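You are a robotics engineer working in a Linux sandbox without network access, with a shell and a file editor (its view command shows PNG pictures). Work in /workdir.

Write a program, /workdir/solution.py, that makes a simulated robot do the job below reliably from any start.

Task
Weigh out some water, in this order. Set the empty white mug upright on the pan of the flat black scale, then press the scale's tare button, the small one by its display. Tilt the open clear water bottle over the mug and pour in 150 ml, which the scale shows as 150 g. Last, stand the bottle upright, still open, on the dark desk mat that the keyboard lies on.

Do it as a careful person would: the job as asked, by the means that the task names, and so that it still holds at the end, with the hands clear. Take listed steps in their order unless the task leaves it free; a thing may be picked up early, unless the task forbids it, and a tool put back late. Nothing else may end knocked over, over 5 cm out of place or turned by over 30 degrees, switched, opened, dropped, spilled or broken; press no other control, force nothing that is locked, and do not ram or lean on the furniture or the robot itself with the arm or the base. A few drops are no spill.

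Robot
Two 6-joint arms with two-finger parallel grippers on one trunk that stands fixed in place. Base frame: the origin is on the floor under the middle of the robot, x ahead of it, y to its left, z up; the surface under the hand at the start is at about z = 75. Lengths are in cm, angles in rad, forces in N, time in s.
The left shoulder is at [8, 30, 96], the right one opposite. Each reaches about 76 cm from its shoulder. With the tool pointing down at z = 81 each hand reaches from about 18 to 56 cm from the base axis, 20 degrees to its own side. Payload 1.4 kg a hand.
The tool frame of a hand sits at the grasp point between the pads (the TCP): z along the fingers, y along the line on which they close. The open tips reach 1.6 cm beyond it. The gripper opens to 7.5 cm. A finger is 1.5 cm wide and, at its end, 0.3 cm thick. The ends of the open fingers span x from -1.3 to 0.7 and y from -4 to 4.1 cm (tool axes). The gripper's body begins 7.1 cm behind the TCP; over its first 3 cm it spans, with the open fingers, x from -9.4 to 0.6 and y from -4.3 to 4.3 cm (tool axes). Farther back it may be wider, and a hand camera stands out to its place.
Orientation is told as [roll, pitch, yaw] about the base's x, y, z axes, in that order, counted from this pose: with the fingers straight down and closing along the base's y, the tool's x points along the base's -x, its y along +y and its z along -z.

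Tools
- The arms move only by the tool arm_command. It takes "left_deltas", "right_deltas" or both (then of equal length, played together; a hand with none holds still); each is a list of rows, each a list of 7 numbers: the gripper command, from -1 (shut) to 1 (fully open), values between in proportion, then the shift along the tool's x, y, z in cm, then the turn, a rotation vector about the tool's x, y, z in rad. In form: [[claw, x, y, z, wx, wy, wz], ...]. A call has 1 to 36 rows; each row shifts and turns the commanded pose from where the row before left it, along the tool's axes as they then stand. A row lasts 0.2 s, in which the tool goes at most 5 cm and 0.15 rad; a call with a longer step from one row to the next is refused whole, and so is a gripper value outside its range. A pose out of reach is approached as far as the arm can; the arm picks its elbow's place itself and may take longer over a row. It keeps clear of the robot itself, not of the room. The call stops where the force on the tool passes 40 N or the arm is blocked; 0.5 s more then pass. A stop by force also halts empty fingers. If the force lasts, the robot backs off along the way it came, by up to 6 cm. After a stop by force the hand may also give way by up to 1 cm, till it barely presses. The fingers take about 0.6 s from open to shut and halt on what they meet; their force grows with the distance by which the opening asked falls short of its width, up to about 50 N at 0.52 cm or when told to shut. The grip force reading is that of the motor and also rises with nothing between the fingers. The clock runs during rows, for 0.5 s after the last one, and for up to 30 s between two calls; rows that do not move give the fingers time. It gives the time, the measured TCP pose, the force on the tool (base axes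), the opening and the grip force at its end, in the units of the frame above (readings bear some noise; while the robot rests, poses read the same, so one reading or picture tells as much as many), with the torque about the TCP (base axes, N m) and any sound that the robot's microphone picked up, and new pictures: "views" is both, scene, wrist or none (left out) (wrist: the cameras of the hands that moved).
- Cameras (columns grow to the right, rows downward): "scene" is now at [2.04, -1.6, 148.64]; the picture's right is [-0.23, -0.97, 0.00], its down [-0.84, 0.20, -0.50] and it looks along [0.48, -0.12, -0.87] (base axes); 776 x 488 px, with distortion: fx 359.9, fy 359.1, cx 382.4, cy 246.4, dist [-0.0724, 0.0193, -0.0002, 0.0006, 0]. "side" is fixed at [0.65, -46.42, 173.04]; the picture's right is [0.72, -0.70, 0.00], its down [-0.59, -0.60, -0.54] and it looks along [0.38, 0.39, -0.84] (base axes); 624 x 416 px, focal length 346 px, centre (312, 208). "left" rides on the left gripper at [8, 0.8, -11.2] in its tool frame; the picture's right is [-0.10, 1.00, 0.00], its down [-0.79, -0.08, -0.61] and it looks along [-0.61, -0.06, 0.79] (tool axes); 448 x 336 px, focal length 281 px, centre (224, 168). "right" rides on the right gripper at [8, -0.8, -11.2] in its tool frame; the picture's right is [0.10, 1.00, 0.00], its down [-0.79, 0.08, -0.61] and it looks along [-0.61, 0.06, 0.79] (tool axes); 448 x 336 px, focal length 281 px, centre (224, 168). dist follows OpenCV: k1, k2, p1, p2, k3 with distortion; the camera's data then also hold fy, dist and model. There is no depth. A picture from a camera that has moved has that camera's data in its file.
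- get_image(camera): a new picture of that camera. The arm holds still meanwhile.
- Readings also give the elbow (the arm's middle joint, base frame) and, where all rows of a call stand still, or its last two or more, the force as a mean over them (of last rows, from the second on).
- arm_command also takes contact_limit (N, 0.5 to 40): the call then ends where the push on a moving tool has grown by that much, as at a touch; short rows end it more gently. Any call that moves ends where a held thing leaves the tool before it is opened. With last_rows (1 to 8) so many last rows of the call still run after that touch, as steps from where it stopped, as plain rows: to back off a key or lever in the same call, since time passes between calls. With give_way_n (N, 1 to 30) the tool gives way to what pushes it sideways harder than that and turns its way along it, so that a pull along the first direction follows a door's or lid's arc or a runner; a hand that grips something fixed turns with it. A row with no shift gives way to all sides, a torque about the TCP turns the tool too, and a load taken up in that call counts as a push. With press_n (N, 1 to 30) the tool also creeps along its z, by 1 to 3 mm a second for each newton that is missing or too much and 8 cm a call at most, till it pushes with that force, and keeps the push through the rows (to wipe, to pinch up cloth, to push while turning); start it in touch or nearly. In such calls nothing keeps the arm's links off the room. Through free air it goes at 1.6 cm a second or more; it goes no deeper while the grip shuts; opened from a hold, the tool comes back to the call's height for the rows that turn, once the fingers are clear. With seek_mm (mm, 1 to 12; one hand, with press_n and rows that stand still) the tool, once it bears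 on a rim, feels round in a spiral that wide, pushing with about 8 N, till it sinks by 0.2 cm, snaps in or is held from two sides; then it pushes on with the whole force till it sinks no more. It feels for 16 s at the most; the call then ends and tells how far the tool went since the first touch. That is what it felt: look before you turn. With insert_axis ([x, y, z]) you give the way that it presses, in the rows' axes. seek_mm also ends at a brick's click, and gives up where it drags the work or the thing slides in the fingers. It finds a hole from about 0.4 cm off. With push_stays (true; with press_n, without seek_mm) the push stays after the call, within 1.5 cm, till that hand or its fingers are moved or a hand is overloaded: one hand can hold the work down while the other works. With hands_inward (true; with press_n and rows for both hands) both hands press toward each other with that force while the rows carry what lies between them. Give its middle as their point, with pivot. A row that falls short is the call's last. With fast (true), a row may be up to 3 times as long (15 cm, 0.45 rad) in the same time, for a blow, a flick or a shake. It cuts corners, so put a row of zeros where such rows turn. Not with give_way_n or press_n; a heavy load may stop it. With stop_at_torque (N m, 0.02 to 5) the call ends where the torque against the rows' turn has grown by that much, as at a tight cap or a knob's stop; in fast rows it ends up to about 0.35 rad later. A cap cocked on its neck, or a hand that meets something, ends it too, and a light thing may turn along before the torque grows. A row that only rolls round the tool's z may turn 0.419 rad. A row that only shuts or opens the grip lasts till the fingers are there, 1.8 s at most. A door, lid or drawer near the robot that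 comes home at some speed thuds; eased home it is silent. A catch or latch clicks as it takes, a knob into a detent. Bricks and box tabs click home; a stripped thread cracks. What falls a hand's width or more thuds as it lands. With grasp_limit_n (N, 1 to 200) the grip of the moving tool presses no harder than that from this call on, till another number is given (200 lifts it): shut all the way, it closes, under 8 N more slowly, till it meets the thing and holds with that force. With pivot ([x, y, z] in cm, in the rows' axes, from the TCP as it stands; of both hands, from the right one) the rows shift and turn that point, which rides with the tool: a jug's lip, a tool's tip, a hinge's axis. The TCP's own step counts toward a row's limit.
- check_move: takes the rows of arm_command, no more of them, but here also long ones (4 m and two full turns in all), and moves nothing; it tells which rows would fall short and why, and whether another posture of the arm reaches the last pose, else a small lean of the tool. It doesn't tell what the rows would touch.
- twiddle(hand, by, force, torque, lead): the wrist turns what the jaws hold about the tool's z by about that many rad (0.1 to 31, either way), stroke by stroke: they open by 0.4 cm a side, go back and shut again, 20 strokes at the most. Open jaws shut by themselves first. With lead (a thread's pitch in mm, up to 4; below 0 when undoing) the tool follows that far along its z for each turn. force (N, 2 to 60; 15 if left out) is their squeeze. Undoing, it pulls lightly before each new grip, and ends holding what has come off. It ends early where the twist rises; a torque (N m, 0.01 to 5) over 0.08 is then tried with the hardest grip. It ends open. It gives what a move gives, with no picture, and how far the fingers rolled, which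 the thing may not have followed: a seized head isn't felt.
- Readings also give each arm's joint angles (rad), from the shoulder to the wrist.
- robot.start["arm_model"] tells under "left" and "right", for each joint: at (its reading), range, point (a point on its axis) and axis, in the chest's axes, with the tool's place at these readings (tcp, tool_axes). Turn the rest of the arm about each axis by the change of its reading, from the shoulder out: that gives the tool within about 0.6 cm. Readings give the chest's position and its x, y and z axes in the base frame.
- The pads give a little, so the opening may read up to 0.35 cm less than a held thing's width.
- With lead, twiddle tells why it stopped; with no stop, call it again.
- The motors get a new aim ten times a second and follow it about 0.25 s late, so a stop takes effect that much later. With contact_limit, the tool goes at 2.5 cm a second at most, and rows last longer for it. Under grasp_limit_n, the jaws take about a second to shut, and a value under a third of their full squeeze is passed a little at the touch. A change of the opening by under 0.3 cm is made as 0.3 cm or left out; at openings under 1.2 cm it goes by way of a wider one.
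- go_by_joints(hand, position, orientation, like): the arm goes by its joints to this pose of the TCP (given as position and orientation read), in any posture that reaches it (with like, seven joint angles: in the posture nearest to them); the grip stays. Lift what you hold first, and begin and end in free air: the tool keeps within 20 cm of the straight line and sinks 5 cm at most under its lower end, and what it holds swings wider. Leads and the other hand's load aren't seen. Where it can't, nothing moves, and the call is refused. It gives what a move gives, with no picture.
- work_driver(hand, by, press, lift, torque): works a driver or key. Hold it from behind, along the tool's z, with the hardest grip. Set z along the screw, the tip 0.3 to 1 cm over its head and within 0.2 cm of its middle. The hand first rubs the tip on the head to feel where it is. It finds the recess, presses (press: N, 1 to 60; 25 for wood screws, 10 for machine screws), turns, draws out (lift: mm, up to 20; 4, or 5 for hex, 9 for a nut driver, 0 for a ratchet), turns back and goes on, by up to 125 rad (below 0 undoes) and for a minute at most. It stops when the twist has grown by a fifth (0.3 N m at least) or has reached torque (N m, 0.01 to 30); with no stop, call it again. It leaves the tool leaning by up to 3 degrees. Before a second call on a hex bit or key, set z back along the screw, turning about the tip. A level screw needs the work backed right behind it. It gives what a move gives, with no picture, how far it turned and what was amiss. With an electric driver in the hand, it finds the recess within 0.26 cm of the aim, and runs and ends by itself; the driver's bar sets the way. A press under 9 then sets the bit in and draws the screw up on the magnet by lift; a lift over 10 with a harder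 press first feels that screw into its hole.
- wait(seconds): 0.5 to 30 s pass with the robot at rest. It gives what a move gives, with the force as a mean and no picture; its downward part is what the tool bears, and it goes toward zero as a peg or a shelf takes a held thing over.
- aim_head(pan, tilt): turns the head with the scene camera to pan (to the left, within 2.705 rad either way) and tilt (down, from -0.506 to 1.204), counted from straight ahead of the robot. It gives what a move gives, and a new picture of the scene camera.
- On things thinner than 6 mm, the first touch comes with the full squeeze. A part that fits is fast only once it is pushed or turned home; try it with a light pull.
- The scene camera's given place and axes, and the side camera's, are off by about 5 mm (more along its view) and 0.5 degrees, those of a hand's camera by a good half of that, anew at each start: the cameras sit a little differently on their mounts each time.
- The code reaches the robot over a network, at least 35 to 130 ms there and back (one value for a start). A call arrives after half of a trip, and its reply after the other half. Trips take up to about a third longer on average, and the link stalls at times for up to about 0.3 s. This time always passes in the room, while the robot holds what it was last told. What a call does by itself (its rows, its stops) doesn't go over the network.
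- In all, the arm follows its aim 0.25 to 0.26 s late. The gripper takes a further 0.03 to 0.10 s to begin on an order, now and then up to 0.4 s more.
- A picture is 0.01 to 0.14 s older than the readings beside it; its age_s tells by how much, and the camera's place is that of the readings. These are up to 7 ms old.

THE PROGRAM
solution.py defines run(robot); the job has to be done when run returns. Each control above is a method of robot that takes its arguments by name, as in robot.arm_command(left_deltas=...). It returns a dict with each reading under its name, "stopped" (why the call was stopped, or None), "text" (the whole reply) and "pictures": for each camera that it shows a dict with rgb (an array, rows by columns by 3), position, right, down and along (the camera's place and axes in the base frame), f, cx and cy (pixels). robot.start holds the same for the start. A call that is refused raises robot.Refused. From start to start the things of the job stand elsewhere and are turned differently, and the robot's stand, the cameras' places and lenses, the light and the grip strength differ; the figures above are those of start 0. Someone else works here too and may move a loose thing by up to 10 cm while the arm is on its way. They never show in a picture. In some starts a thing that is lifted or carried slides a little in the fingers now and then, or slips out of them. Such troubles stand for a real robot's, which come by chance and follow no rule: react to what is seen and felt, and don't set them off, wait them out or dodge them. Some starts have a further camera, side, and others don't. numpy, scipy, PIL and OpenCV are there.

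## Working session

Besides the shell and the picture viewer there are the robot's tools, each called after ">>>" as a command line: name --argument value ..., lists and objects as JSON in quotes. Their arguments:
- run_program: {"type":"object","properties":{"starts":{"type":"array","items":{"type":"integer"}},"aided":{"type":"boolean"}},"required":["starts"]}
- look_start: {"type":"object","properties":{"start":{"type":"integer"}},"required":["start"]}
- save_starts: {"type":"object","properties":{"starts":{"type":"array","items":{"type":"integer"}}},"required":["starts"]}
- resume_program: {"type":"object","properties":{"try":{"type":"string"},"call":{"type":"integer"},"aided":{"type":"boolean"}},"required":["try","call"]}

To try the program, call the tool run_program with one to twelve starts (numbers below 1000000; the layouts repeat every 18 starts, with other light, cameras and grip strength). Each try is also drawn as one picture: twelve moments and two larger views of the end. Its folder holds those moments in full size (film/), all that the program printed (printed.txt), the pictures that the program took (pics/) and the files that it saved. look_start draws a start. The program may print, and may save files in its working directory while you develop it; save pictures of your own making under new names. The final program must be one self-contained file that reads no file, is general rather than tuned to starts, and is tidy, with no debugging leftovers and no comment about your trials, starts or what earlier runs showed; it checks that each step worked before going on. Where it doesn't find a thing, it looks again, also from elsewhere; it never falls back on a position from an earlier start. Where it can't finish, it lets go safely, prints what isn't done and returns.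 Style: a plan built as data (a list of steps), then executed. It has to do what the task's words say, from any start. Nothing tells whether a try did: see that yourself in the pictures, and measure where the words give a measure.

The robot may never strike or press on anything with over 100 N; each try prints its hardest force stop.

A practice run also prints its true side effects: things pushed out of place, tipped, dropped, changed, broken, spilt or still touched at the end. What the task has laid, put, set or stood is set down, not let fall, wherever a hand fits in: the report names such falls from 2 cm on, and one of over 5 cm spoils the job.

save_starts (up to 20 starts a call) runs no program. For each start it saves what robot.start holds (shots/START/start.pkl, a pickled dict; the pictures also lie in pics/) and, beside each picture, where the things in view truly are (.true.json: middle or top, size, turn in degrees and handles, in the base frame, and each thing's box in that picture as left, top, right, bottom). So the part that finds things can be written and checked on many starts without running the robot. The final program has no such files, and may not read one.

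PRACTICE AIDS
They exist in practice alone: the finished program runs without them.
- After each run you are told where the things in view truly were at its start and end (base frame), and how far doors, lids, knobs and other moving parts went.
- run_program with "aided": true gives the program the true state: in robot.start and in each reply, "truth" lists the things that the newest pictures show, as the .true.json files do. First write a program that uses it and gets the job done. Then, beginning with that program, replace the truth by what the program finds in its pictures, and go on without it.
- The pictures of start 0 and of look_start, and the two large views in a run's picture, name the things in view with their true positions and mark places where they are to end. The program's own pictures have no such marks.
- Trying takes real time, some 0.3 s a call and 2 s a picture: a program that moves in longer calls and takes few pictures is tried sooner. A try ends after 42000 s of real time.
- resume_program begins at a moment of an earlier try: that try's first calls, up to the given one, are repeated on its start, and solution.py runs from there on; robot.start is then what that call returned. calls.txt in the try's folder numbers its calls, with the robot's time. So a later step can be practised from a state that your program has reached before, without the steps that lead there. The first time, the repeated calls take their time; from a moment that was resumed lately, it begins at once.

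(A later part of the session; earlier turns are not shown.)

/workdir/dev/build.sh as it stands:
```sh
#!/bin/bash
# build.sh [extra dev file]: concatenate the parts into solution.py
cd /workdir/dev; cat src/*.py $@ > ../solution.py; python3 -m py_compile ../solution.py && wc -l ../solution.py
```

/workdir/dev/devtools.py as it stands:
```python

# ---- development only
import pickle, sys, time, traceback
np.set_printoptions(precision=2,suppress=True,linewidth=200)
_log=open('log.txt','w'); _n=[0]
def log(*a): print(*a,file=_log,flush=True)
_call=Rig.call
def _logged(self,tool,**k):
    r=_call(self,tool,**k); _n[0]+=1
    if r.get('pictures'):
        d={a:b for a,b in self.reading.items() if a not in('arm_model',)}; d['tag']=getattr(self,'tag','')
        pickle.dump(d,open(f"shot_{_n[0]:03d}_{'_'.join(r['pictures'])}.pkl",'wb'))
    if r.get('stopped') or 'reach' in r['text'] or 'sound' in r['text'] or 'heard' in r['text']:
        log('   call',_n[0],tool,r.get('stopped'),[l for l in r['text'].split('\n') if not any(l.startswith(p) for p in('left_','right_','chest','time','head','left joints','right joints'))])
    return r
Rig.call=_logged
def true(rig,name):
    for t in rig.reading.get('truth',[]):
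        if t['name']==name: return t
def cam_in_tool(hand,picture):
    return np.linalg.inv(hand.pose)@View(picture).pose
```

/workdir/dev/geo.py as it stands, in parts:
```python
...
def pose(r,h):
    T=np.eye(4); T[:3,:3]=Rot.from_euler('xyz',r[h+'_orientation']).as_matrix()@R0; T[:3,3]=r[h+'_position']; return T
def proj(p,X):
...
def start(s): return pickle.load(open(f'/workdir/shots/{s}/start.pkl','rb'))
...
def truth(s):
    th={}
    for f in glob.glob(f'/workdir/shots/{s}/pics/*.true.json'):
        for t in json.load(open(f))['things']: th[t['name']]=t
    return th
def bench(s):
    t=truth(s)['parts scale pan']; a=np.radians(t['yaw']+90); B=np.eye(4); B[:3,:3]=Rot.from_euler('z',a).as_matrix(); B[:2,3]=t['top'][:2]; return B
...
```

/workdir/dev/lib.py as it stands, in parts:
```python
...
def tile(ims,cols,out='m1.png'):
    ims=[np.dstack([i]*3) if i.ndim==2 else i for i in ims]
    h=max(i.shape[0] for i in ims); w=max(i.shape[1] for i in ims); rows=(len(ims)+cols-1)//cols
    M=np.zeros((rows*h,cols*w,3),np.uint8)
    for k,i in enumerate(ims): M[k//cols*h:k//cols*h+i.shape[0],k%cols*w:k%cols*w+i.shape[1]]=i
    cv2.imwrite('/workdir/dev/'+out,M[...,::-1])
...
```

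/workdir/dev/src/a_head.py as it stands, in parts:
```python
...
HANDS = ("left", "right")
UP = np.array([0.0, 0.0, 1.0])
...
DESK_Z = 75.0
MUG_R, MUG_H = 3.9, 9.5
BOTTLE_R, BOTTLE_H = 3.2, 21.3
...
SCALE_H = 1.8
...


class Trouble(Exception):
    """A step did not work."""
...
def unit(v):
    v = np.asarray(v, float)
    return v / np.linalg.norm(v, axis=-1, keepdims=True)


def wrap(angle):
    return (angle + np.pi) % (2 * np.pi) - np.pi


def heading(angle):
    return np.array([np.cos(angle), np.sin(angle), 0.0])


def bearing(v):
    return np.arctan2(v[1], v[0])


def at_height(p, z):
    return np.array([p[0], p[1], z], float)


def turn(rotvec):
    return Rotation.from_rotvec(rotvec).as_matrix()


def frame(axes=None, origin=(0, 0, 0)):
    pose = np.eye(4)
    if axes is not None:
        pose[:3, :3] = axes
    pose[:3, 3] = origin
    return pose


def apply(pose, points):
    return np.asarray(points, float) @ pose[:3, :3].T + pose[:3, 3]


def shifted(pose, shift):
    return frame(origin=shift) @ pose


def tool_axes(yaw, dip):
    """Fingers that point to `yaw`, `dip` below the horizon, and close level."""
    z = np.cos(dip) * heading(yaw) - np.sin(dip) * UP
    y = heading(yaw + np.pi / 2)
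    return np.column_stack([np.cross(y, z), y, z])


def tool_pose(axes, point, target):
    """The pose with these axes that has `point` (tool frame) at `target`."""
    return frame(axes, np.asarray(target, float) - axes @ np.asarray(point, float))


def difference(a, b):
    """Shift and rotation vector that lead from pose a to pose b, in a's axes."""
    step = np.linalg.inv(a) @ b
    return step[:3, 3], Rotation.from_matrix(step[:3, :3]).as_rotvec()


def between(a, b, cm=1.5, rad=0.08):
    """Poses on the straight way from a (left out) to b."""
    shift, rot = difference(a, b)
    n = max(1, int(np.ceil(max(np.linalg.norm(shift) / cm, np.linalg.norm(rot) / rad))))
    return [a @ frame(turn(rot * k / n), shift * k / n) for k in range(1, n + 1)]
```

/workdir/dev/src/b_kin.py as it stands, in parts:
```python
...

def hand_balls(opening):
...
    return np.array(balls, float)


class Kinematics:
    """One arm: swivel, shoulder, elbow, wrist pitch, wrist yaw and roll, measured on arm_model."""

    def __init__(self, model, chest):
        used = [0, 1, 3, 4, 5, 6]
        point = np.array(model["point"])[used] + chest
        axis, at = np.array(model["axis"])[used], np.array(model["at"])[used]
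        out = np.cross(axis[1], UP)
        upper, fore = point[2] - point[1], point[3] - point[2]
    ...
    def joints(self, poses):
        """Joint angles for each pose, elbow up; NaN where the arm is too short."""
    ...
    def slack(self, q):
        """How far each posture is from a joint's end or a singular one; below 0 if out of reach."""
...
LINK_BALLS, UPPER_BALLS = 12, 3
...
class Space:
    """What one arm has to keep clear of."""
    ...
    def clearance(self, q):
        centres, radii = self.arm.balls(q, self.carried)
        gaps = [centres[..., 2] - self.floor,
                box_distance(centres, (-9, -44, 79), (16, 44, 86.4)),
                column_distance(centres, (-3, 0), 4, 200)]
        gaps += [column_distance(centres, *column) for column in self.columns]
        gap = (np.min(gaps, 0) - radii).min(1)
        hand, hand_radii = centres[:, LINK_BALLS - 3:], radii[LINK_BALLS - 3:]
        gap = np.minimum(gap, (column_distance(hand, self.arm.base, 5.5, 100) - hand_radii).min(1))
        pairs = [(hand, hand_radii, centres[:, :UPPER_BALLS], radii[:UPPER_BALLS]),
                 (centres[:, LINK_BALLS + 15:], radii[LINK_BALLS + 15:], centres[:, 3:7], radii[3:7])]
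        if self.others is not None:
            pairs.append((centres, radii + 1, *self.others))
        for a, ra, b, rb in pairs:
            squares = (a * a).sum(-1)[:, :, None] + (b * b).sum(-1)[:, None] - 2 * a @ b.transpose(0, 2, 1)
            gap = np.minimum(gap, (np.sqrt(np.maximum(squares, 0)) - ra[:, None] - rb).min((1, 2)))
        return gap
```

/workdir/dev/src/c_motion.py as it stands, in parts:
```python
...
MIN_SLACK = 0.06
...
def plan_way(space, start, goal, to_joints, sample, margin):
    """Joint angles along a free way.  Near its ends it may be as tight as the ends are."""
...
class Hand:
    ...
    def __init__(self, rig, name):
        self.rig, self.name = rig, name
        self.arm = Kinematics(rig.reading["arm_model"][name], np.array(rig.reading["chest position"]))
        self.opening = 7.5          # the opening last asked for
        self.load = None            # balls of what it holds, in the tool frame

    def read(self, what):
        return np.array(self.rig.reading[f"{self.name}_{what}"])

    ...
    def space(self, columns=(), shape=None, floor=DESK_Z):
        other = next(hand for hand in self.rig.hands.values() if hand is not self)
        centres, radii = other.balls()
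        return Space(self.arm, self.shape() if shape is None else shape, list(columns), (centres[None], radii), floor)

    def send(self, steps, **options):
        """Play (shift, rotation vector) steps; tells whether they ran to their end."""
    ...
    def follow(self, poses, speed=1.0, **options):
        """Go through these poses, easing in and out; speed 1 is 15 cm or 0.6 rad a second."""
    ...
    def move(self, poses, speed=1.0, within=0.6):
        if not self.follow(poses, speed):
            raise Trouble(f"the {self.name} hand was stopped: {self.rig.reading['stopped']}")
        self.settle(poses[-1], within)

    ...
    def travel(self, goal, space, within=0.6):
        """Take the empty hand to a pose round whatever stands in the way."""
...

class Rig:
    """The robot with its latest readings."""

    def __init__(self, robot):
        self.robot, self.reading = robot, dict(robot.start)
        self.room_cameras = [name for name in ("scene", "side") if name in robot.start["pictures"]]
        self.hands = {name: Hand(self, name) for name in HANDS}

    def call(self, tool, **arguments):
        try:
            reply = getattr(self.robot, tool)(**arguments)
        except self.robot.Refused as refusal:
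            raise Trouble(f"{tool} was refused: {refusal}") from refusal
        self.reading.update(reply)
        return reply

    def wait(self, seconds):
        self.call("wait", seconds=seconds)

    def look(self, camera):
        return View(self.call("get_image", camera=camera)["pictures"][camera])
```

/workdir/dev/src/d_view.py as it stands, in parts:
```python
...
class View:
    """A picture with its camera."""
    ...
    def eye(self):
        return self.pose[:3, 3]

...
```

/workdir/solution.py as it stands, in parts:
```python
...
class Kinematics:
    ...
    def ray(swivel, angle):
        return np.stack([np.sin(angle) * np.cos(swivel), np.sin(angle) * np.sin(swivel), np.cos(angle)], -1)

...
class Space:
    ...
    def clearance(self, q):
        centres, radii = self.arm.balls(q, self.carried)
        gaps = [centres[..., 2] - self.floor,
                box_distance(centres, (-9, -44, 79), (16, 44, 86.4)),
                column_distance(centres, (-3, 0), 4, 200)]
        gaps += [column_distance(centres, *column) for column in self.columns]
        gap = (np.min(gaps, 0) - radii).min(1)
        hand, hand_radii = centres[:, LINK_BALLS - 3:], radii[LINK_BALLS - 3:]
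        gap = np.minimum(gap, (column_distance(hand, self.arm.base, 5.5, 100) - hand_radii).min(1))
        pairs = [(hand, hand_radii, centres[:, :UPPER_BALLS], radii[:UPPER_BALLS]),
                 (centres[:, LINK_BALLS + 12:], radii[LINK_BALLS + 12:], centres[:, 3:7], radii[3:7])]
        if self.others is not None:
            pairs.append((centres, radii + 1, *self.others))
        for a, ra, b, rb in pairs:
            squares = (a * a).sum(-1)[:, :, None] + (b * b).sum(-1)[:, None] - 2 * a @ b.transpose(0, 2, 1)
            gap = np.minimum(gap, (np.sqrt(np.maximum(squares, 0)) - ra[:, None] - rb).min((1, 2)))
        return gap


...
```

View /workdir/dev/m1.png

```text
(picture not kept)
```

```bash
cd /workdir/dev; ls src; python3 - <<'E'
import re
s=open('src/b_kin.py').read()
a=s.index('def hand_balls'); b=s.index('class Kinematics')
s=s[:a]+'''def hand_balls(opening):
    """Balls (x, y, z, radius) in the tool frame that cover a hand; the last four are its camera."""
    balls = [(-4.4, 0, z, 3.1) for z in (-17, -14, -11)]
    balls += [(x, y, -8.3, 1.6) for x in (-8.2, -5.8, -3.3, -0.8) for y in (-3, 0, 3)]
    for z, back, r, n in ((1.1, -0.5, 0.5, 1), (-0.1, -2.0, 0.6, 2), (-1.5, -3.2, 0.7, 3),
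                          (-3.0, -4.5, 0.85, 3), (-4.6, -6.8, 1.0, 4), (-6.2, -8.9, 1.15, 5)):
        balls += [(x, side * (opening / 2 + r), z, r) for x in np.linspace(back, 0.5 - r, n) for side in (-1, 1)]
    balls += [(x, 0, -12.2, 1.2) for x in (0.5, 3, 5.5)] + [(8.7, 0, -11.9, 2.1)]
    return np.array(balls, float)


'''+s[b:]
s=s.replace("centres[:, LINK_BALLS + 12:], radii[LINK_BALLS + 12:]","centres[:, LINK_BALLS + 15:], radii[LINK_BALLS + 15:]")
open('src/b_kin.py','w').write(s)
s=open('src/a_head.py').read()
s=s.replace("SCALE_H = 1.8\n","""BOTTLE_SIDE = ((0, 13.6, 19.3, BOTTLE_H), (BOTTLE_R, BOTTLE_R, 1.3, 1.3))     # heights and radii
LABEL = (6.0, 11.3)                         # lower and upper edge of the bottle's label
RING_R, RING_H = 1.4, 19.9                  # the yellow ring round its neck
SCALE_H = 1.8
DISPLAY, DISPLAY_SIZE = np.array([-10.6, 0, 0]), (2.55, 6.2)     # from the middle of the pan
BUTTON = np.array([-10.4, -5.5, 0.3])
""")
open('src/a_head.py','w').write(s)
E
cat > src/g_plan.py <<'E'

# ---------------------------------------------------------------- choosing poses

CLUTTER_Z = DESK_Z + 1.8                    # top of the flat things that lie about
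PINCH = np.array([-1.2, 0, -0.85])          # the point of the fingers that meets the mug's rim
TIP = np.array([-0.3, 0, 1.6])
PINCH_OPENING = 4.2
LIFT = 3.4
TILTS = np.radians([0, 12, 24, 36, 48, 56, 64, 72, 80, 88, 96, 102])


def merit(space, poses, roomy=3.0):
    """Ease of each row of poses: 1 or more if it is roomy, below 0 if it is not to be tried."""
    poses = np.asarray(poses)
    q = space.arm.joints(poses).reshape(len(poses), -1, 6)
    value = (space.arm.slack(q.reshape(-1, 6)).reshape(q.shape[:2]).min(1) - MIN_SLACK) / 0.2
    for k in np.array_split(np.flatnonzero(value > 0), 1 + (value > 0).sum() * q.shape[1] // 200):
        if len(k):
            gap = space.clearance(q[k].reshape(-1, 6)).reshape(len(k), -1).min(1)
            value[k] = np.minimum(value[k], (gap - 0.15 * roomy) / (0.85 * roomy))
    return np.minimum(value, 1 + 0.1 * (value - 1))


def sight_gap(eye, points, centres, radii):
    """By how much the lines of sight from `eye` to the points miss all of the balls."""
    lines = np.asarray(points, float) - eye
    along = np.clip(lines @ (centres - eye).T / (lines * lines).sum(-1)[..., None], 0, 1)
    misses = np.linalg.norm(along[..., None] * lines[..., None, :] - (centres - eye), axis=-1) - radii
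    return misses.min(-1)


@dataclass
class Mug:
    foot: np.ndarray
    handle: float

    @property
    def rim(self):
        return self.foot + MUG_H * UP

    @property
    def columns(self):
        return [(self.foot, MUG_R, self.rim[2]), (self.foot + 5.7 * heading(self.handle), 2.0, self.rim[2] - 0.5)]

    @property
    def balls(self):
        return np.array([[*(self.foot + h * UP), MUG_R] for h in (3.9, 7.0)]
                        + [[*(self.foot + 5.7 * heading(self.handle) + 5.5 * UP), 2.6]])


def bottle_columns(foot):
    return [(foot, BOTTLE_R, foot[2] + 15), (foot, 2.6, foot[2] + 17.5), (foot, 1.8, foot[2] + BOTTLE_H)]


def balls_in(pose, balls):
    """Balls of the base frame as the tool at `pose` sees them."""
    return np.column_stack([apply(np.linalg.inv(pose), balls[:, :3]), balls[:, 3]])


@dataclass
class MugGrip:
    """A pinch of the mug's wall from above, `side` round from its handle."""
    side: float
    facing: float
    dip: float

    def pose(self, mug):
        where = mug.handle + self.side
        return tool_pose(tool_axes(where + self.facing, self.dip), PINCH, mug.rim + (MUG_R - 0.25) * heading(where))


def plan_mug(space, mug, scale):
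    """The best pinch for this arm, and how the mug is to stand on the pan: (merit, grip, goal)."""
    grips = [MugGrip(*g) for g in itertools.product(np.radians(np.arange(60, 301, 15)), (-np.pi / 2, np.pi / 2),
                                                   np.radians([70, 82, 58]))]
    picks = merit(space, [[shifted(g.pose(mug), h * UP) for h in (0, 7)] for g in grips])
    options = [(g, pick, Mug(scale[:3, 3], mug.handle + spin), spin) for g, pick in zip(grips, picks) if pick > 0
               for spin in np.radians(np.arange(-105, 106, 15))]
    if not options:
        return -1, None, None
    puts = merit(space, [[shifted(g.pose(goal), h * UP) for h in (0, 6)] for g, _, goal, _ in options])
    aside = bearing(scale[:3, 0]) - 0.3
    scores = [min(pick, put) - 0.1 * abs(spin) - 0.6 * abs(g.dip - np.radians(70))
              - 0.15 * max(0, 1.6 - abs(wrap(g.side))) - 0.25 * max(0, abs(wrap(goal.handle - aside)) - 1.2)
              if put > 0 else -9 for (g, pick, goal, spin), put in zip(options, puts)]
    k = int(np.argmax(scores))
    return min(options[k][1], puts[k]), options[k][0], options[k][2]


def plan_press(space, button):
    """The best axes for the shut fingers on the button: (merit, axes)."""
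    options = list(itertools.product(np.radians(np.arange(-180, 180, 10)), np.radians([80, 70, 60])))
    values = merit(space, [[tool_pose(tool_axes(*o), TIP, button + h * UP) for h in (0, 3, 6)] for o in options], 4)
    k = int(np.argmax(np.where(values > 0, values - [0.4 * abs(o[1] - 1.3) for o in options], -9)))
    return values[k], tool_axes(*options[k])


@dataclass
class BottleGrip:
    """A grip round the bottle, `height` above its foot, with the fingers `dip` below the horizon."""
    dip: float
    height: float
    depth: float = 0.3

    def point(self, height):
        """The point of the bottle's axis at this height, in the tool frame."""
        return np.array([0, 0, -self.depth]) + tool_axes(0, self.dip)[2] * (height - self.height)

    def pose(self, foot, yaw):
        return tool_pose(tool_axes(yaw, self.dip), self.point(0), foot)

    @property
    def balls(self):
        heights = (3.2, 5.5, 8, 10.5, 13, 15, 16.7, 18.3, 20)
        return np.array([[*self.point(h), np.interp(h, *BOTTLE_SIDE) + 0.25 * (h > 4)] for h in heights])

    @property
    def shape(self):
        return np.vstack([hand_balls(2 * BOTTLE_R), self.balls])


BOTTLE_GRIPS = [BottleGrip(np.radians(dip), height) for dip, height in ((21, 8.8), (25, 8.4), (15, 10.2), (25, 9.8))]


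@dataclass
class Approach:
    """The way of the open hand to a grip on the bottle, rising by `slope` as it backs off."""
    grip: BottleGrip
    yaw: float
    slope: float

    def pose(self, foot, back=0.0):
        return shifted(self.grip.pose(foot, self.yaw), back * (self.slope * UP - heading(self.yaw)))


def plan_approach(space, grip, foot, facing):
    """The best approach to a bottle that stands at `foot`: (merit, approach)."""
    options = [Approach(grip, yaw, slope) for yaw in np.radians(np.arange(-180, 180, 5)) for slope in (0.15, 0.5, 1.0)]
    values = merit(space, [[o.pose(foot, back) for back in (0, 2.5, 5, 7.5)] + [shifted(o.pose(foot), LIFT * UP)]
                           for o in options], 2.5)
    cost = np.array([0.12 * abs(wrap(o.yaw - facing)) + 0.25 * o.slope for o in options])
    k = int(np.argmax(np.where(values > 0, values - cost, -9)))
    return values[k], options[k]


@dataclass
class Pour:
    """The bottle tips towards `toward`; upright, the fingers point `twist` round from there."""
    grip: BottleGrip
    toward: float
    twist: float
    mouths: np.ndarray = None       # where the mouth is at each of TILTS, from the middle of the mug's rim

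    def __post_init__(self):
        mouths, shape, mouth = [], self.grip.shape, self.grip.point(BOTTLE_H)
        for tilt in TILTS:
            back = np.interp(np.degrees(tilt), (0, 48, 64, 90), (10.5, 1.5, 1.0, 1.2))
            centres = (shape[:, :3] - mouth) @ self.axes(tilt).T - back * heading(self.toward)
            side = np.maximum(np.linalg.norm(centres[:, :2], axis=1) - MUG_R, 0)
            reach = shape[:, 3] + 1.9
            over_mug = (np.sqrt(np.maximum(reach ** 2 - side ** 2, 0)) - centres[:, 2])[side < reach]
            over_pan = shape[:, 3] + 2.4 - MUG_H - centres[:, 2]
            mouths.append(max(*over_mug, *over_pan) * UP - back * heading(self.toward))
        self.mouths = np.array(mouths)

    def axes(self, tilt):
        return turn(tilt * heading(self.toward + np.pi / 2)) @ tool_axes(self.toward + self.twist, self.grip.dip)

    def mouth(self, rim, tilt):
        return rim + np.array([np.interp(tilt, TILTS, values) for values in self.mouths.T])

    def pose(self, rim, tilt):
        return tool_pose(self.axes(tilt), self.grip.point(BOTTLE_H), self.mouth(rim, tilt))


def plan_pour(space, grip, mug, scale):
    """The best way to tip the bottle over the mug, best from the side away from the display: (merit, pour)."""
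    options = [Pour(grip, toward, twist) for toward in np.radians(np.arange(-180, 180, 10))
               for twist in np.radians([45, 60, 75, -45, -60, -75])]
    values = merit(space, [[o.pose(mug.rim, tilt) for tilt in TILTS] for o in options], 1.8)
    cost = np.array([0.5 * max(0, np.cos(o.toward - bearing(scale[:3, 0])) + 0.2)
                     + 0.4 * abs(abs(o.twist) - np.radians(68)) for o in options])
    k = int(np.argmax(np.where(values > 0, values - cost, -9)))
    return values[k], options[k]

E
cat > t1.py <<'E'
from lib import *
st=geo.start(0)
K={h:Kinematics(st['arm_model'][h],np.array(st['chest position'])) for h in HANDS}
D=lambda x:int(np.round(np.degrees(x)))
for s in range(18):
    t0=time.time()
    th=geo.truth(s); b=at_height(th['water bottle']['centre'],75); B=geo.bench(s); B[2,3]=76.8
    m=th['mug']; mug=Mug(at_height(m['centre'],75),np.radians(m['yaw']))
    line=f'{s:2d} '
    for h in ('right','left'):
        v,g,goal=plan_mug(Space(K[h],hand_balls(4.2),bottle_columns(b),floor=CLUTTER_Z),mug,B)
        if v>0: line+=f'mug {h} {v:.2f} side {D(g.side)} dip {D(g.dip)} spin {D(goal.handle-mug.handle)} h {D(wrap(goal.handle-bearing(B[:3,0])))}'; break
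    for h in ('right','left'):
        v,A=plan_press(Space(K[h],hand_balls(0),bottle_columns(b)+goal.columns,floor=70),apply(B,BUTTON))
        if v>0: line+=f' | press {h} {v:.2f} {D(bearing(A[:,2]))} {D(np.arcsin(-A[2,2]))}'; break
    k=K['left']
    for grip in BOTTLE_GRIPS[:1]+BOTTLE_GRIPS[3:]*(s in(8,10,13)):
        v,p=plan_pour(Space(k,grip.shape,goal.columns,floor=CLUTTER_Z),grip,goal,B); line+=f' | pour {v:.2f} {D(p.toward)} {D(p.twist)}'
        v,a=plan_approach(Space(k,hand_balls(7.5),goal.columns,floor=DESK_Z),grip,b,p.toward+p.twist); line+=f' | grasp {v:.2f} {D(a.yaw)} {a.slope}'
        v,a=plan_approach(Space(k,hand_balls(7.5),goal.columns,floor=DESK_Z),grip,apply(B,(13,27,-1.5)),p.toward+p.twist); line+=f' | put {v:.2f} {D(a.yaw)} {a.slope}'
    print(line,f'{time.time()-t0:.1f}s')
print(p.mouths[:,2])
E
python3 t1.py
```

```text
a_head.py
b_kin.py
c_motion.py
d_view.py
 0 mug right 1.08 side 150 dip 70 spin 0 h -69 | press right 0.99 100 60 | pour 1.01 -120 75 | grasp 1.01 -70 0.15 | put 1.03 -45 0.15 1.0s
 1 mug right 1.08 side 150 dip 70 spin 0 h -47 | press right 0.99 100 60 | pour 1.01 -120 75 | grasp 1.01 -50 0.15 | put 1.03 -45 0.15 0.9s
 2 mug right 1.08 side 180 dip 70 spin 0 h -82 | press right 0.99 100 60 | pour 1.01 -120 75 | grasp 1.01 -70 0.15 | put 1.03 -45 0.15 1.0s
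 3 mug right 1.09 side 225 dip 58 spin 30 h -90 | press right 0.97 -40 60 | pour 1.01 -110 75 | grasp 1.01 -45 0.15 | put 1.03 -35 0.15 0.9s
 4 mug right 1.08 side 195 dip 70 spin -105 h 53 | press right 0.99 100 60 | pour 1.01 -80 60 | grasp 1.01 -20 0.15 | put 1.03 -20 0.15 1.0s
 5 mug right 1.08 side 210 dip 70 spin 0 h 57 | press right 0.99 100 60 | pour 1.00 -80 60 | grasp 1.01 -40 0.15 | put 1.03 -20 0.15 0.9s
 6 mug right 1.06 side 135 dip 70 spin 0 h -4 | press right 0.99 100 60 | pour 1.01 -120 75 | grasp 1.01 -60 0.15 | put 1.03 -45 0.15 0.9s
 7 mug right 1.08 side 120 dip 70 spin 0 h -32 | press right 0.99 100 60 | pour 1.01 -120 75 | grasp 1.00 -65 0.15 | put 1.03 -45 0.15 1.0s
 8 mug right 1.08 side 105 dip 70 spin 0 h 0 | press right 0.99 100 60 | pour 1.01 -120 75 | grasp 0.93 -80 0.15 | put 1.03 -45 0.15 | pour 1.01 -120 75 | grasp 1.03 -80 0.15 | put 1.12 -45 0.15 1.8s
 9 mug right 1.08 side 180 dip 70 spin 60 h -82 | press right 0.99 100 60 | pour 1.01 -120 75 | grasp 1.01 -45 0.15 | put 1.03 -45 0.15 1.0s
10 mug left 1.08 side 105 dip 70 spin -30 h 48 | press right 0.95 30 60 | pour 1.00 90 -45 | grasp -4.56 -180 0.15 | put 1.03 15 0.15 | pour 1.01 80 -60 | grasp 0.10 100 0.5 | put 1.07 15 0.15 1.6s
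11 mug right 1.08 side 225 dip 70 spin 0 h 25 | press right 0.99 100 60 | pour 1.01 -110 75 | grasp 1.00 -65 0.15 | put 1.03 -35 0.15 0.9s
12 mug right 1.09 side 210 dip 58 spin 15 h -88 | press right 0.99 100 60 | pour 1.01 -120 75 | grasp 1.01 -45 0.15 | put 1.03 -45 0.15 0.9s
13 mug right 1.08 side 150 dip 70 spin 0 h 1 | press right 0.99 100 60 | pour 1.01 -120 75 | grasp 0.95 -70 0.15 | put 1.03 -45 0.15 | pour 1.01 -110 75 | grasp 1.03 -70 0.15 | put 1.12 -35 0.15 1.8s
14 mug right 1.09 side 225 dip 58 spin 0 h 55 | press right 0.99 100 60 | pour 1.01 -80 60 | grasp 1.01 -35 0.15 | put 1.03 -20 0.15 0.9s
15 mug right 1.08 side 105 dip 70 spin -15 h 43 | press right 0.99 100 60 | pour 1.01 -90 60 | grasp 1.00 -50 0.15 | put 1.03 -30 0.15 1.0s
16 mug right 1.09 side 225 dip 58 spin 75 h -91 | press right 0.97 -40 60 | pour 1.01 -110 75 | grasp 1.00 -40 0.15 | put 1.03 -35 0.15 1.0s
17 mug right 1.08 side 240 dip 70 spin 0 h 17 | press right 0.99 100 60 | pour 1.01 -120 75 | grasp 1.01 -45 0.15 | put 1.03 -45 0.15 1.0s
[14.2  13.8  12.64 10.93 10.65  9.3   8.16  7.56  6.94  6.64  6.23  5.84]
```

```bash
cd /workdir/dev; python3 - <<'E'
s=open('src/c_motion.py').read()
a=s.index('\n\nclass Rig:')
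s=s[:a]+'''
    def carry(self, goal, space, speed, margin=1.5):
        """Take the load to a pose without tipping it: the hand only shifts and turns about the vertical."""
        here = self.pose
        spin = wrap(bearing(goal[:3, 1]) - bearing(here[:3, 1]))
        start, end = np.append(here[:3, 3] / 20, 0), np.append(goal[:3, 3] / 20, spin)

        def poses(points):
            result = np.tile(np.eye(4), (len(points), 1, 1))
            result[:, :3, :3], result[:, :3, 3] = turn(points[:, 3:] * UP) @ here[:3, :3], points[:, :3] * 20
            return result

        for rise in (0.0, 0.25):
            low, high = np.minimum(start, end) - (0.7, 0.7, 0, 0.7), np.maximum(start, end) + (0.7, 0.7, rise, 0.7)
            way = plan_way(space, start, end, lambda p: self.arm.joints(poses(p)), lambda rng: rng.uniform(low, high), margin)
            if way is not None:
                return self.move([*self.arm.poses(way[:-1]), goal], speed, 0.4)
        raise Trouble(f"the {self.name} hand finds no free way for its load")

    def rise(self, top=100.5):
        """Draw the hand straight up, leaning it outward only as far as the wrist needs."""
        here = self.pose
        out = unit(at_height(here[:3, 3] - self.arm.base, 0))
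        poses = []
        for z in np.arange(here[2, 3] + 1, top + 0.5):
            leans = [frame(turn(np.cross(out, UP) * a) @ here[:3, :3], at_height(here[:3, 3], z) + 6 * a * out)
                     for a in np.arange(0, 1, 0.02)]
            poses.append(leans[int(np.argmax(self.arm.slack(self.arm.joints(leans)) > 0.1))])
        if poses:
            self.move(poses, 0.7, 1.0)
'''+s[a:]
s=s.replace('''        self.load = None ''','''        self.camera = np.linalg.inv(self.pose) @ View(rig.reading["pictures"][name]).pose
        self.load = None ''')
open('src/c_motion.py','w').write(s)
E
cat >> src/g_plan.py <<'E'

def plan_look(hand, space, targets, distances, elevations, blocks=None, also=None):
    """Poses, the best first, from which the hand's camera sees all targets past its own fingers.

    It stands off from the first target by `distances` and `elevations` (each a range), `blocks` are
    balls that may hide them, and `also` adds to the score of each place of the camera."""
    rng, n = np.random.default_rng(1), 12000
    targets = np.asarray(targets, float)
    away, elevation = rng.uniform(*distances, n), rng.uniform(*np.radians(elevations), n)
    eyes = targets[0] + away[:, None] * Kinematics.ray(rng.uniform(-np.pi, np.pi, n), np.pi / 2 - elevation)
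    along = unit(unit(targets - eyes[:, None]).mean(1) + rng.normal(0, 0.2, (n, 3)))
    right = unit(np.cross(UP, along))
    right = unit(right + np.tan(rng.uniform(-1.2, 1.2, (n, 1))) * np.cross(along, right))
    cameras = np.tile(np.eye(4), (n, 1, 1))
    cameras[:, :3, :3], cameras[:, :3, 3] = np.stack([right, np.cross(along, right), along], -1), eyes
    poses = cameras @ np.linalg.inv(hand.camera)
    seen = (targets - eyes[:, None]) @ cameras[:, :3, :3]
    border = (np.array([0.67, 0.53]) - abs(np.arctan2(seen[..., :2], seen[..., 2:]))).min((1, 2))
    keep = (border > 0.03) & (space.arm.slack(space.arm.joints(poses)) > 0.12)
    poses, eyes, border, seen = poses[keep], eyes[keep], border[keep], seen[keep]
    fingers = space.carried[:-4]
    past = sight_gap(hand.camera[:3, 3], apply(hand.camera, seen), fingers[:, :3], fingers[:, 3]).min(1) / 15
    score = np.minimum(np.minimum(border, past) / 0.12, 1)
    if blocks is not None:
        gaps = [sight_gap(eye, targets, blocks[:, :3], blocks[:, 3]).min() for eye in eyes]
        score = np.minimum(score, np.array(gaps) / 1.5)
    poses, eyes, score = poses[score > 0], eyes[score > 0], score[score > 0]
    if not len(poses):
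        return []
    ease = merit(space, poses[:, None], 4.5)
    total = np.minimum(score, ease) - 0.04 * abs(space.arm.joints(poses) - hand.q).max(1) + (also(eyes) if also else 0)
    return [poses[k] for k in np.argsort(-total) if ease[k] > 0.25]


def circle(centre, radius, n=8):
    return centre + radius * Kinematics.ray(np.arange(n) * 2 * np.pi / n, np.full(n, np.pi / 2))


def display_corners(scale):
    return apply(scale, DISPLAY + np.array([(1, 1, 0), (1, -1, 0), (-1, -1, 0), (-1, 1, 0)]) * (*DISPLAY_SIZE, 0) / 2)


def plan_watch(hand, columns, scale, mug, pour, pourer):
    """Poses from which the free hand sees the display and the bottle's mouth over the mug."""
    tipped = [pour.pose(mug.rim, tilt) for tilt in np.radians([0, 25, 50, 70, 90])]
    centres, radii = pourer.arm.balls(pourer.arm.joints(tipped), pour.grip.shape)
    space = hand.space(columns, hand_balls(7.5), CLUTTER_Z)
    space.others = centres.reshape(1, -1, 3), np.tile(radii, len(tipped))
    blocks = np.column_stack([centres[2:, :-5].reshape(-1, 3), np.tile(radii[:-5] - 0.6, 3)])
    display, mouth = apply(scale, DISPLAY), pour.mouth(mug.rim, 1.2)

    def good_light(eyes):
        hidden = np.array([sight_gap(eye, display_corners(scale), mug.balls[:, :3], mug.balls[:, 3]).min() for eye in eyes])
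        return -0.04 * np.linalg.norm(eyes - display, axis=1) + 2 * np.minimum(hidden - 1.5, 0)

    targets = [display, *display_corners(scale), mug.rim, mouth - 1.5 * heading(pour.toward), mouth]
    return plan_look(hand, space, targets, (20, 32), (53, 72), blocks, good_light)

E
cat > exp2.py <<'E'

def run(robot):
    try: go(robot)
    except Exception: log(traceback.format_exc()); print('FAILED')
def go(robot):
    rig=Rig(robot); L,R=rig.hands['left'],rig.hands['right']
    def st(tag,h): log(tag,rig.reading['time_s'],h.pose[:3,3],'F',h.read('wrist_force'),'w',h.width,h.read('grasp_force'),rig.reading['stopped'])
    def tr(n):
        t=true(rig,n); log('   true',n,t and {k:t[k] for k in('centre','yaw','tilt','foot_top_z')}); return t
    t=true(rig,'parts scale pan'); scale=frame(turn(UP*np.radians(t['yaw']+90)),t['top'])
    m=true(rig,'mug'); mug=Mug(at_height(m['centre'],75),np.radians(m['yaw'])); bot=at_height(true(rig,'water bottle')['centre'],75)
    L.rise(); R.rise()
    for h,s in((L,1),(R,-1)): h.travel(h.arm.poses([s*.9,-.45,1.5,1.3,0,0])[0],h.space(floor=97))
    rig.tag='parked'; rig.look('scene'); rig.look('side')
    v,g,goal=plan_mug(R.space(bottle_columns(bot),hand_balls(4.2),CLUTTER_Z),mug,scale)
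    R.opening=PINCH_OPENING; cols=bottle_columns(bot)
    R.travel(shifted(g.pose(mug),7*UP),R.space(cols+mug.columns,floor=CLUTTER_Z)); rig.tag='mug7'; rig.look('right')
    R.line(shifted(g.pose(mug),4*UP)); rig.tag='mug4'; rig.look('right')
    R.line(g.pose(mug)); st('at mug',R); rig.tag='mug0'; rig.look('right')
    R.grip(0); st('shut',R); P=R.pose; R.load=balls_in(P,mug.balls); rig.look('right'); tr('mug')
    R.line(shifted(P,LIFT*UP),.4); st('lifted',R); rig.tag='muglift'; rig.look('right'); tr('mug')
    G=g.pose(goal); R.carry(shifted(G,1.6*UP),R.space(cols),.6); st('over',R); rig.look('right'); tr('mug')
    R.follow(between(R.pose,shifted(G,-.3*UP)),.25,contact_limit=10); st('down',R)
    R.grip(PINCH_OPENING); R.load=None; rig.look('right'); tr('mug')
    R.line(shifted(R.pose,7*UP),within=1); rig.tag='mugput'; rig.look('right'); m=tr('mug'); mug=Mug(at_height(m['centre'],76.8),np.radians(m['yaw']))
    cols+=mug.columns; R.opening=0; btn=apply(scale,BUTTON); v,A=plan_press(R.space(cols,hand_balls(0),70),btn)
    R.travel(tool_pose(A,TIP,btn+5*UP),R.space(cols,floor=CLUTTER_Z)); rig.tag='btn5'; rig.look('right')
    R.line(tool_pose(A,TIP,btn+1.5*UP)); rig.tag='btn1.5'; rig.look('right'); st('hover',R)
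    R.follow(between(R.pose,tool_pose(A,TIP,btn-.9*UP)),.25,contact_limit=14); st('pressed',R); log(apply(R.pose,TIP)); rig.tag='btn0'; rig.look('right'); log(true(rig,'parts scale tare button'))
    R.line(tool_pose(A,TIP,btn+5*UP),within=1); rig.tag='btn5'; rig.look('right')
    grip=BOTTLE_GRIPS[0]; R.opening=7.5
    sp=Space(L.arm,grip.shape,mug.columns,floor=CLUTTER_Z); v,pour=plan_pour(sp,grip,mug,scale)
    t=time.process_time(); W=plan_watch(R,cols,scale,mug,pour,L); log('watch',len(W),time.process_time()-t,W[0])
    R.travel(W[0],R.space(cols,hand_balls(7.5),CLUTTER_Z)); rig.tag='watch'; rig.look('right'); bot=at_height(tr('water bottle')['centre'],75) if true(rig,'water bottle') else bot
    v,ap=plan_approach(L.space(mug.columns),grip,bot,pour.toward+pour.twist)
    L.travel(ap.pose(bot,7.5),L.space(bottle_columns(bot)+mug.columns)); rig.tag='bot7.5'; rig.look('left'); tr('water bottle')
    L.line(ap.pose(bot,4.2),.4); rig.tag='bot4.2'; rig.look('left')
    L.line(ap.pose(bot,2),.3); rig.tag='bot2'; rig.look('left')
    L.line(ap.pose(bot),.3); rig.tag='bot0'; rig.look('left'); tr('water bottle'); st('at bottle',L)
    L.grip(0,grasp_limit_n=25); st('shut',L); rig.tag='botshut'; rig.look('left'); tr('water bottle'); L.load=grip.balls
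    L.line(shifted(ap.pose(bot),LIFT*UP),.3); st('lifted',L); rig.tag='botlift'; rig.look('left'); tr('water bottle')
    L.carry(pour.pose(mug.rim,0),L.space(mug.columns),.5); st('ready',L); rig.tag='ready'; rig.look('left'); tr('water bottle')
    L.move([pour.pose(mug.rim,a) for a in np.radians(np.arange(4,49,4))],.5,.3); rig.tag='tilt48'
    for c in('left','right','scene','side'): rig.look(c)
    tr('water bottle'); st('48',L); last=pour.pose(mug.rim,np.radians(48))
    for a in (52,55,58,61,64,67,70,72,74,76,78,80,82):
        nxt=pour.pose(mug.rim,np.radians(a)); L.send([difference(last,nxt)]); last=nxt; rig.tag=f'tilt{a}'
        up=L.pose[:3,:3]@tool_axes(0,grip.dip)[2]
        for k in range(1 if a<64 else 3):
            rig.look('right'); t=true(rig,'water bottle'); log(a,np.degrees(np.arccos(up[2])).round(2),_n[0],rig.reading['time_s'],t and t['tilt'])
            if a>=64 and k<2: rig.wait(.5 if k==0 else 1.5)
    for c in('left','scene','side'): rig.look(c)
    L.move([pour.pose(mug.rim,a) for a in np.radians(np.arange(80,-1,-4))],.5,.5); rig.tag='back'; rig.look('right'); rig.look('left')
    spot=apply(scale,(13,27,-1.5)); v,ap=plan_approach(L.space(mug.columns,hand_balls(7.5)),grip,spot,pour.toward+pour.twist)
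    L.carry(shifted(ap.pose(spot),2.5*UP),L.space(mug.columns),.5); st('over',L)
    L.follow(between(L.pose,shifted(ap.pose(spot),-.4*UP)),.25,contact_limit=10); st('down',L); rig.tag='stood'; rig.look('left'); tr('water bottle')
    L.grip(7.5); L.load=None; rig.look('left'); tr('water bottle')
    L.line(ap.pose(spot,8),.3,1); rig.look('left'); tr('water bottle'); rig.look('scene'); rig.look('side')
E
./build.sh devtools.py exp2.py
```

```text
826 ../solution.py
```

>>> run_program --starts '[1]' --aided true

```text
start 1: the program ran to its end; ended at 4 s after 2 calls; force stops 0; side effects: none; picture: runs/006_start1/film.png
truly, at the start (base frame, cm): mug middle [47.3, -23.6, 79.7], turned -47.0 degrees; parts scale pan top [44.8, -1.0, 76.8], turned -90.0 degrees; parts scale tare button middle [34.4, -6.5, 76.9], slid to -0.0 (shut 0.0, open 0.2); water bottle middle [42.4, 16.8, 85.6], turned -88.0 degrees; desk mat middle [65.9, 36.5, 75.1], turned -93.0 degrees; lid middle [35.0, 35.0, 75.6], turned -90.0 degrees; space bar middle [62.4, 45.8, 76.2], slid to -0.0 (shut 0.0, open 0.2); Alt Gr key middle [65.5, 40.8, 76.2], slid to -0.0 (shut 0.0, open 0.2); right Ctrl key middle [66.7, 39.0, 76.2], slid to -0.0 (shut 0.0, open 0.2); Alt key middle [59.4, 50.6, 76.2], slid to -0.0 (shut 0.0, open 0.2); left arrow key middle [67.3, 37.2, 76.2], slid to -0.0 (shut 0.0, open 0.2); Menu key middle [58.4, 52.2, 76.1], slid to -0.0 (shut 0.0, open 0.2); down arrow key middle [68.2, 35.6, 76.2], slid to -0.0 (shut 0.0, open 0.2); parts scale middle [43.0, -1.0, 75.9], turned -90.0 degrees; N key middle [64.9, 45.2, 76.4], slid to -0.0 (shut 0.0, open 0.2); B key middle [63.9, 46.7, 76.4], slid to -0.0 (shut 0.0, open 0.2)
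truly, at the end (base frame, cm): mug middle [47.3, -23.6, 79.7], turned -47.0 degrees; parts scale pan top [44.8, -1.0, 76.8], turned -90.0 degrees; parts scale tare button middle [34.4, -6.5, 76.9], slid to -0.0 (shut 0.0, open 0.2); water bottle middle [42.4, 16.8, 85.6], turned -88.0 degrees; desk mat middle [65.9, 36.5, 75.1], turned -93.0 degrees; lid middle [35.0, 35.0, 75.6], turned -90.0 degrees; space bar middle [62.4, 45.8, 76.2], slid to -0.0 (shut 0.0, open 0.2); Alt Gr key middle [65.5, 40.8, 76.2], slid to -0.0 (shut 0.0, open 0.2); right Ctrl key middle [66.7, 39.0, 76.2], slid to -0.0 (shut 0.0, open 0.2); left arrow key middle [67.3, 37.2, 76.2], slid to -0.0 (shut 0.0, open 0.2); Alt key middle [59.4, 50.6, 76.2], slid to -0.0 (shut 0.0, open 0.2); down arrow key middle [68.2, 35.6, 76.2], slid to -0.0 (shut 0.0, open 0.2); Menu key middle [58.4, 52.2, 76.1], slid to -0.0 (shut 0.0, open 0.2); N key middle [64.9, 45.2, 76.4], slid to -0.0 (shut 0.0, open 0.2); B key middle [63.9, 46.7, 76.4], slid to -0.0 (shut 0.0, open 0.2); M key middle [65.9, 43.6, 76.4], slid to -0.0 (shut 0.0, open 0.2)
truly, parts that move: parts scale tare button slides from 0 (shut) to 2 (open) mm: -0 at the start, -0 to -0 on the way, -0 at the end; space bar slides from 0 (shut) to 2 (open) mm: -0 at the start, -0 to -0 on the way, -0 at the end; Alt Gr key slides from 0 (shut) to 2 (open) mm: -0 at the start, -0 to -0 on the way, -0 at the end; right Ctrl key slides from 0 (shut) to 2 (open) mm: -0 at the start, -0 to -0 on the way, -0 at the end; Alt key slides from 0 (shut) to 2 (open) mm: -0 at the start, -0 to -0 on the way, -0 at the end; left arrow key slides from 0 (shut) to 2 (open) mm: -0 at the start, -0 to -0 on the way, -0 at the end; Menu key slides from 0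 (shut) to 2 (open) mm: -0 at the start, -0 to -0 on the way, -0 at the end; down arrow key slides from 0 (shut) to 2 (open) mm: -0 at the start, -0 to -0 on the way, -0 at the end
FAILED
```

```bash
cd /workdir; tail -5 runs/006_start1/log.txt; cd dev; cat > mock.py <<'E'
# kinematic stand-in for the robot: catches coding and planning faults before a real try
import sys, os, importlib.util, numpy as np, geo
from scipy.spatial.transform import Rotation as Rot
class Mock:
    class Refused(Exception): pass
    def __init__(s,n):
        s.start=geo.start(n); s.start['truth']=list(geo.truth(n).values()); s.T={h:geo.pose(s.start,h) for h in('left','right')}; s.w={'left':7.5,'right':7.5}; s.t=0; s.n=0
    def reply(s):
        r={'stopped':None,'text':'','time_s':s.t}; s.n+=1
        for h,T in s.T.items():
            r[h+'_position']=list(T[:3,3]); r[h+'_orientation']=list(Rot.from_matrix(T[:3,:3]@geo.R0).as_euler('xyz')); r[h+'_gripper_width']=s.w[h]
        return r
    def arm_command(s,**k):
        for h in s.T:
            for row in k.get(h+'_deltas',[]):
                assert np.linalg.norm(row[1:4])<=5 and np.linalg.norm(row[4:])<=.15*(3 if k.get('fast') else 1),row
                D=np.eye(4); D[:3,:3]=Rot.from_rotvec(row[4:]).as_matrix(); D[:3,3]=row[1:4]; s.T[h]=s.T[h]@D; s.w[h]=(row[0]+1)*3.75; s.t+=.2
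        s.t+=.6; return s.reply()
    def wait(s,seconds): s.t+=seconds; return s.reply()
    def get_image(s,camera): return {'stopped':None,'text':'','pictures':{camera:s.start['pictures'][camera]}}
if __name__=='__main__':
    os.makedirs('/tmp/mock',exist_ok=True); os.chdir('/tmp/mock')
    spec=importlib.util.spec_from_file_location('solution','/workdir/solution.py'); m=importlib.util.module_from_spec(spec); sys.modules['solution']=m; spec.loader.exec_module(m)
    for n in map(int,sys.argv[1:]):
        r=Mock(n); m.run(r); print(n,'calls',r.n,'t',round(r.t))
E
cat > t1.py <<'E'
from lib import *
k=Kinematics(geo.start(0)['arm_model']['left'],np.array([0,0,96.]))
for q in ([.9,-.45,1.5,1.3,0,0],[.9,-.6,1.5,1.2,0,0],[.9,-.3,1.2,1.3,0,0],[1.2,-.5,1.5,1.0,0,0]):
    print(k.poses(q)[0][:3,3],Space(k,hand_balls(7.5),floor=97).clearance(np.array([q])),Space(k,hand_balls(7.5),floor=0).clearance(np.array([q])))
E
python3 t1.py
```

```text
                              ~~~~~~~~^^^^^^^^^^^^^^^^^^^^^^^^^^^^^^^^^^^^^^^^^^^^^^^^^^^^^^^^^^^
  File "solution.py", line 401, in travel
    raise Trouble(f"the {self.name} hand finds no free way")
<run_path>.Trouble: the left hand finds no free way

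[ 20.16  47.85 117.14] [0.94] [9.57]
[ 19.09  46.51 121.78] [0.45] [9.22]
[ 22.46  50.76 123.44] [1.3] [9.57]
[ 15.68  54.92 123.45] [0.79] [9.7]
```

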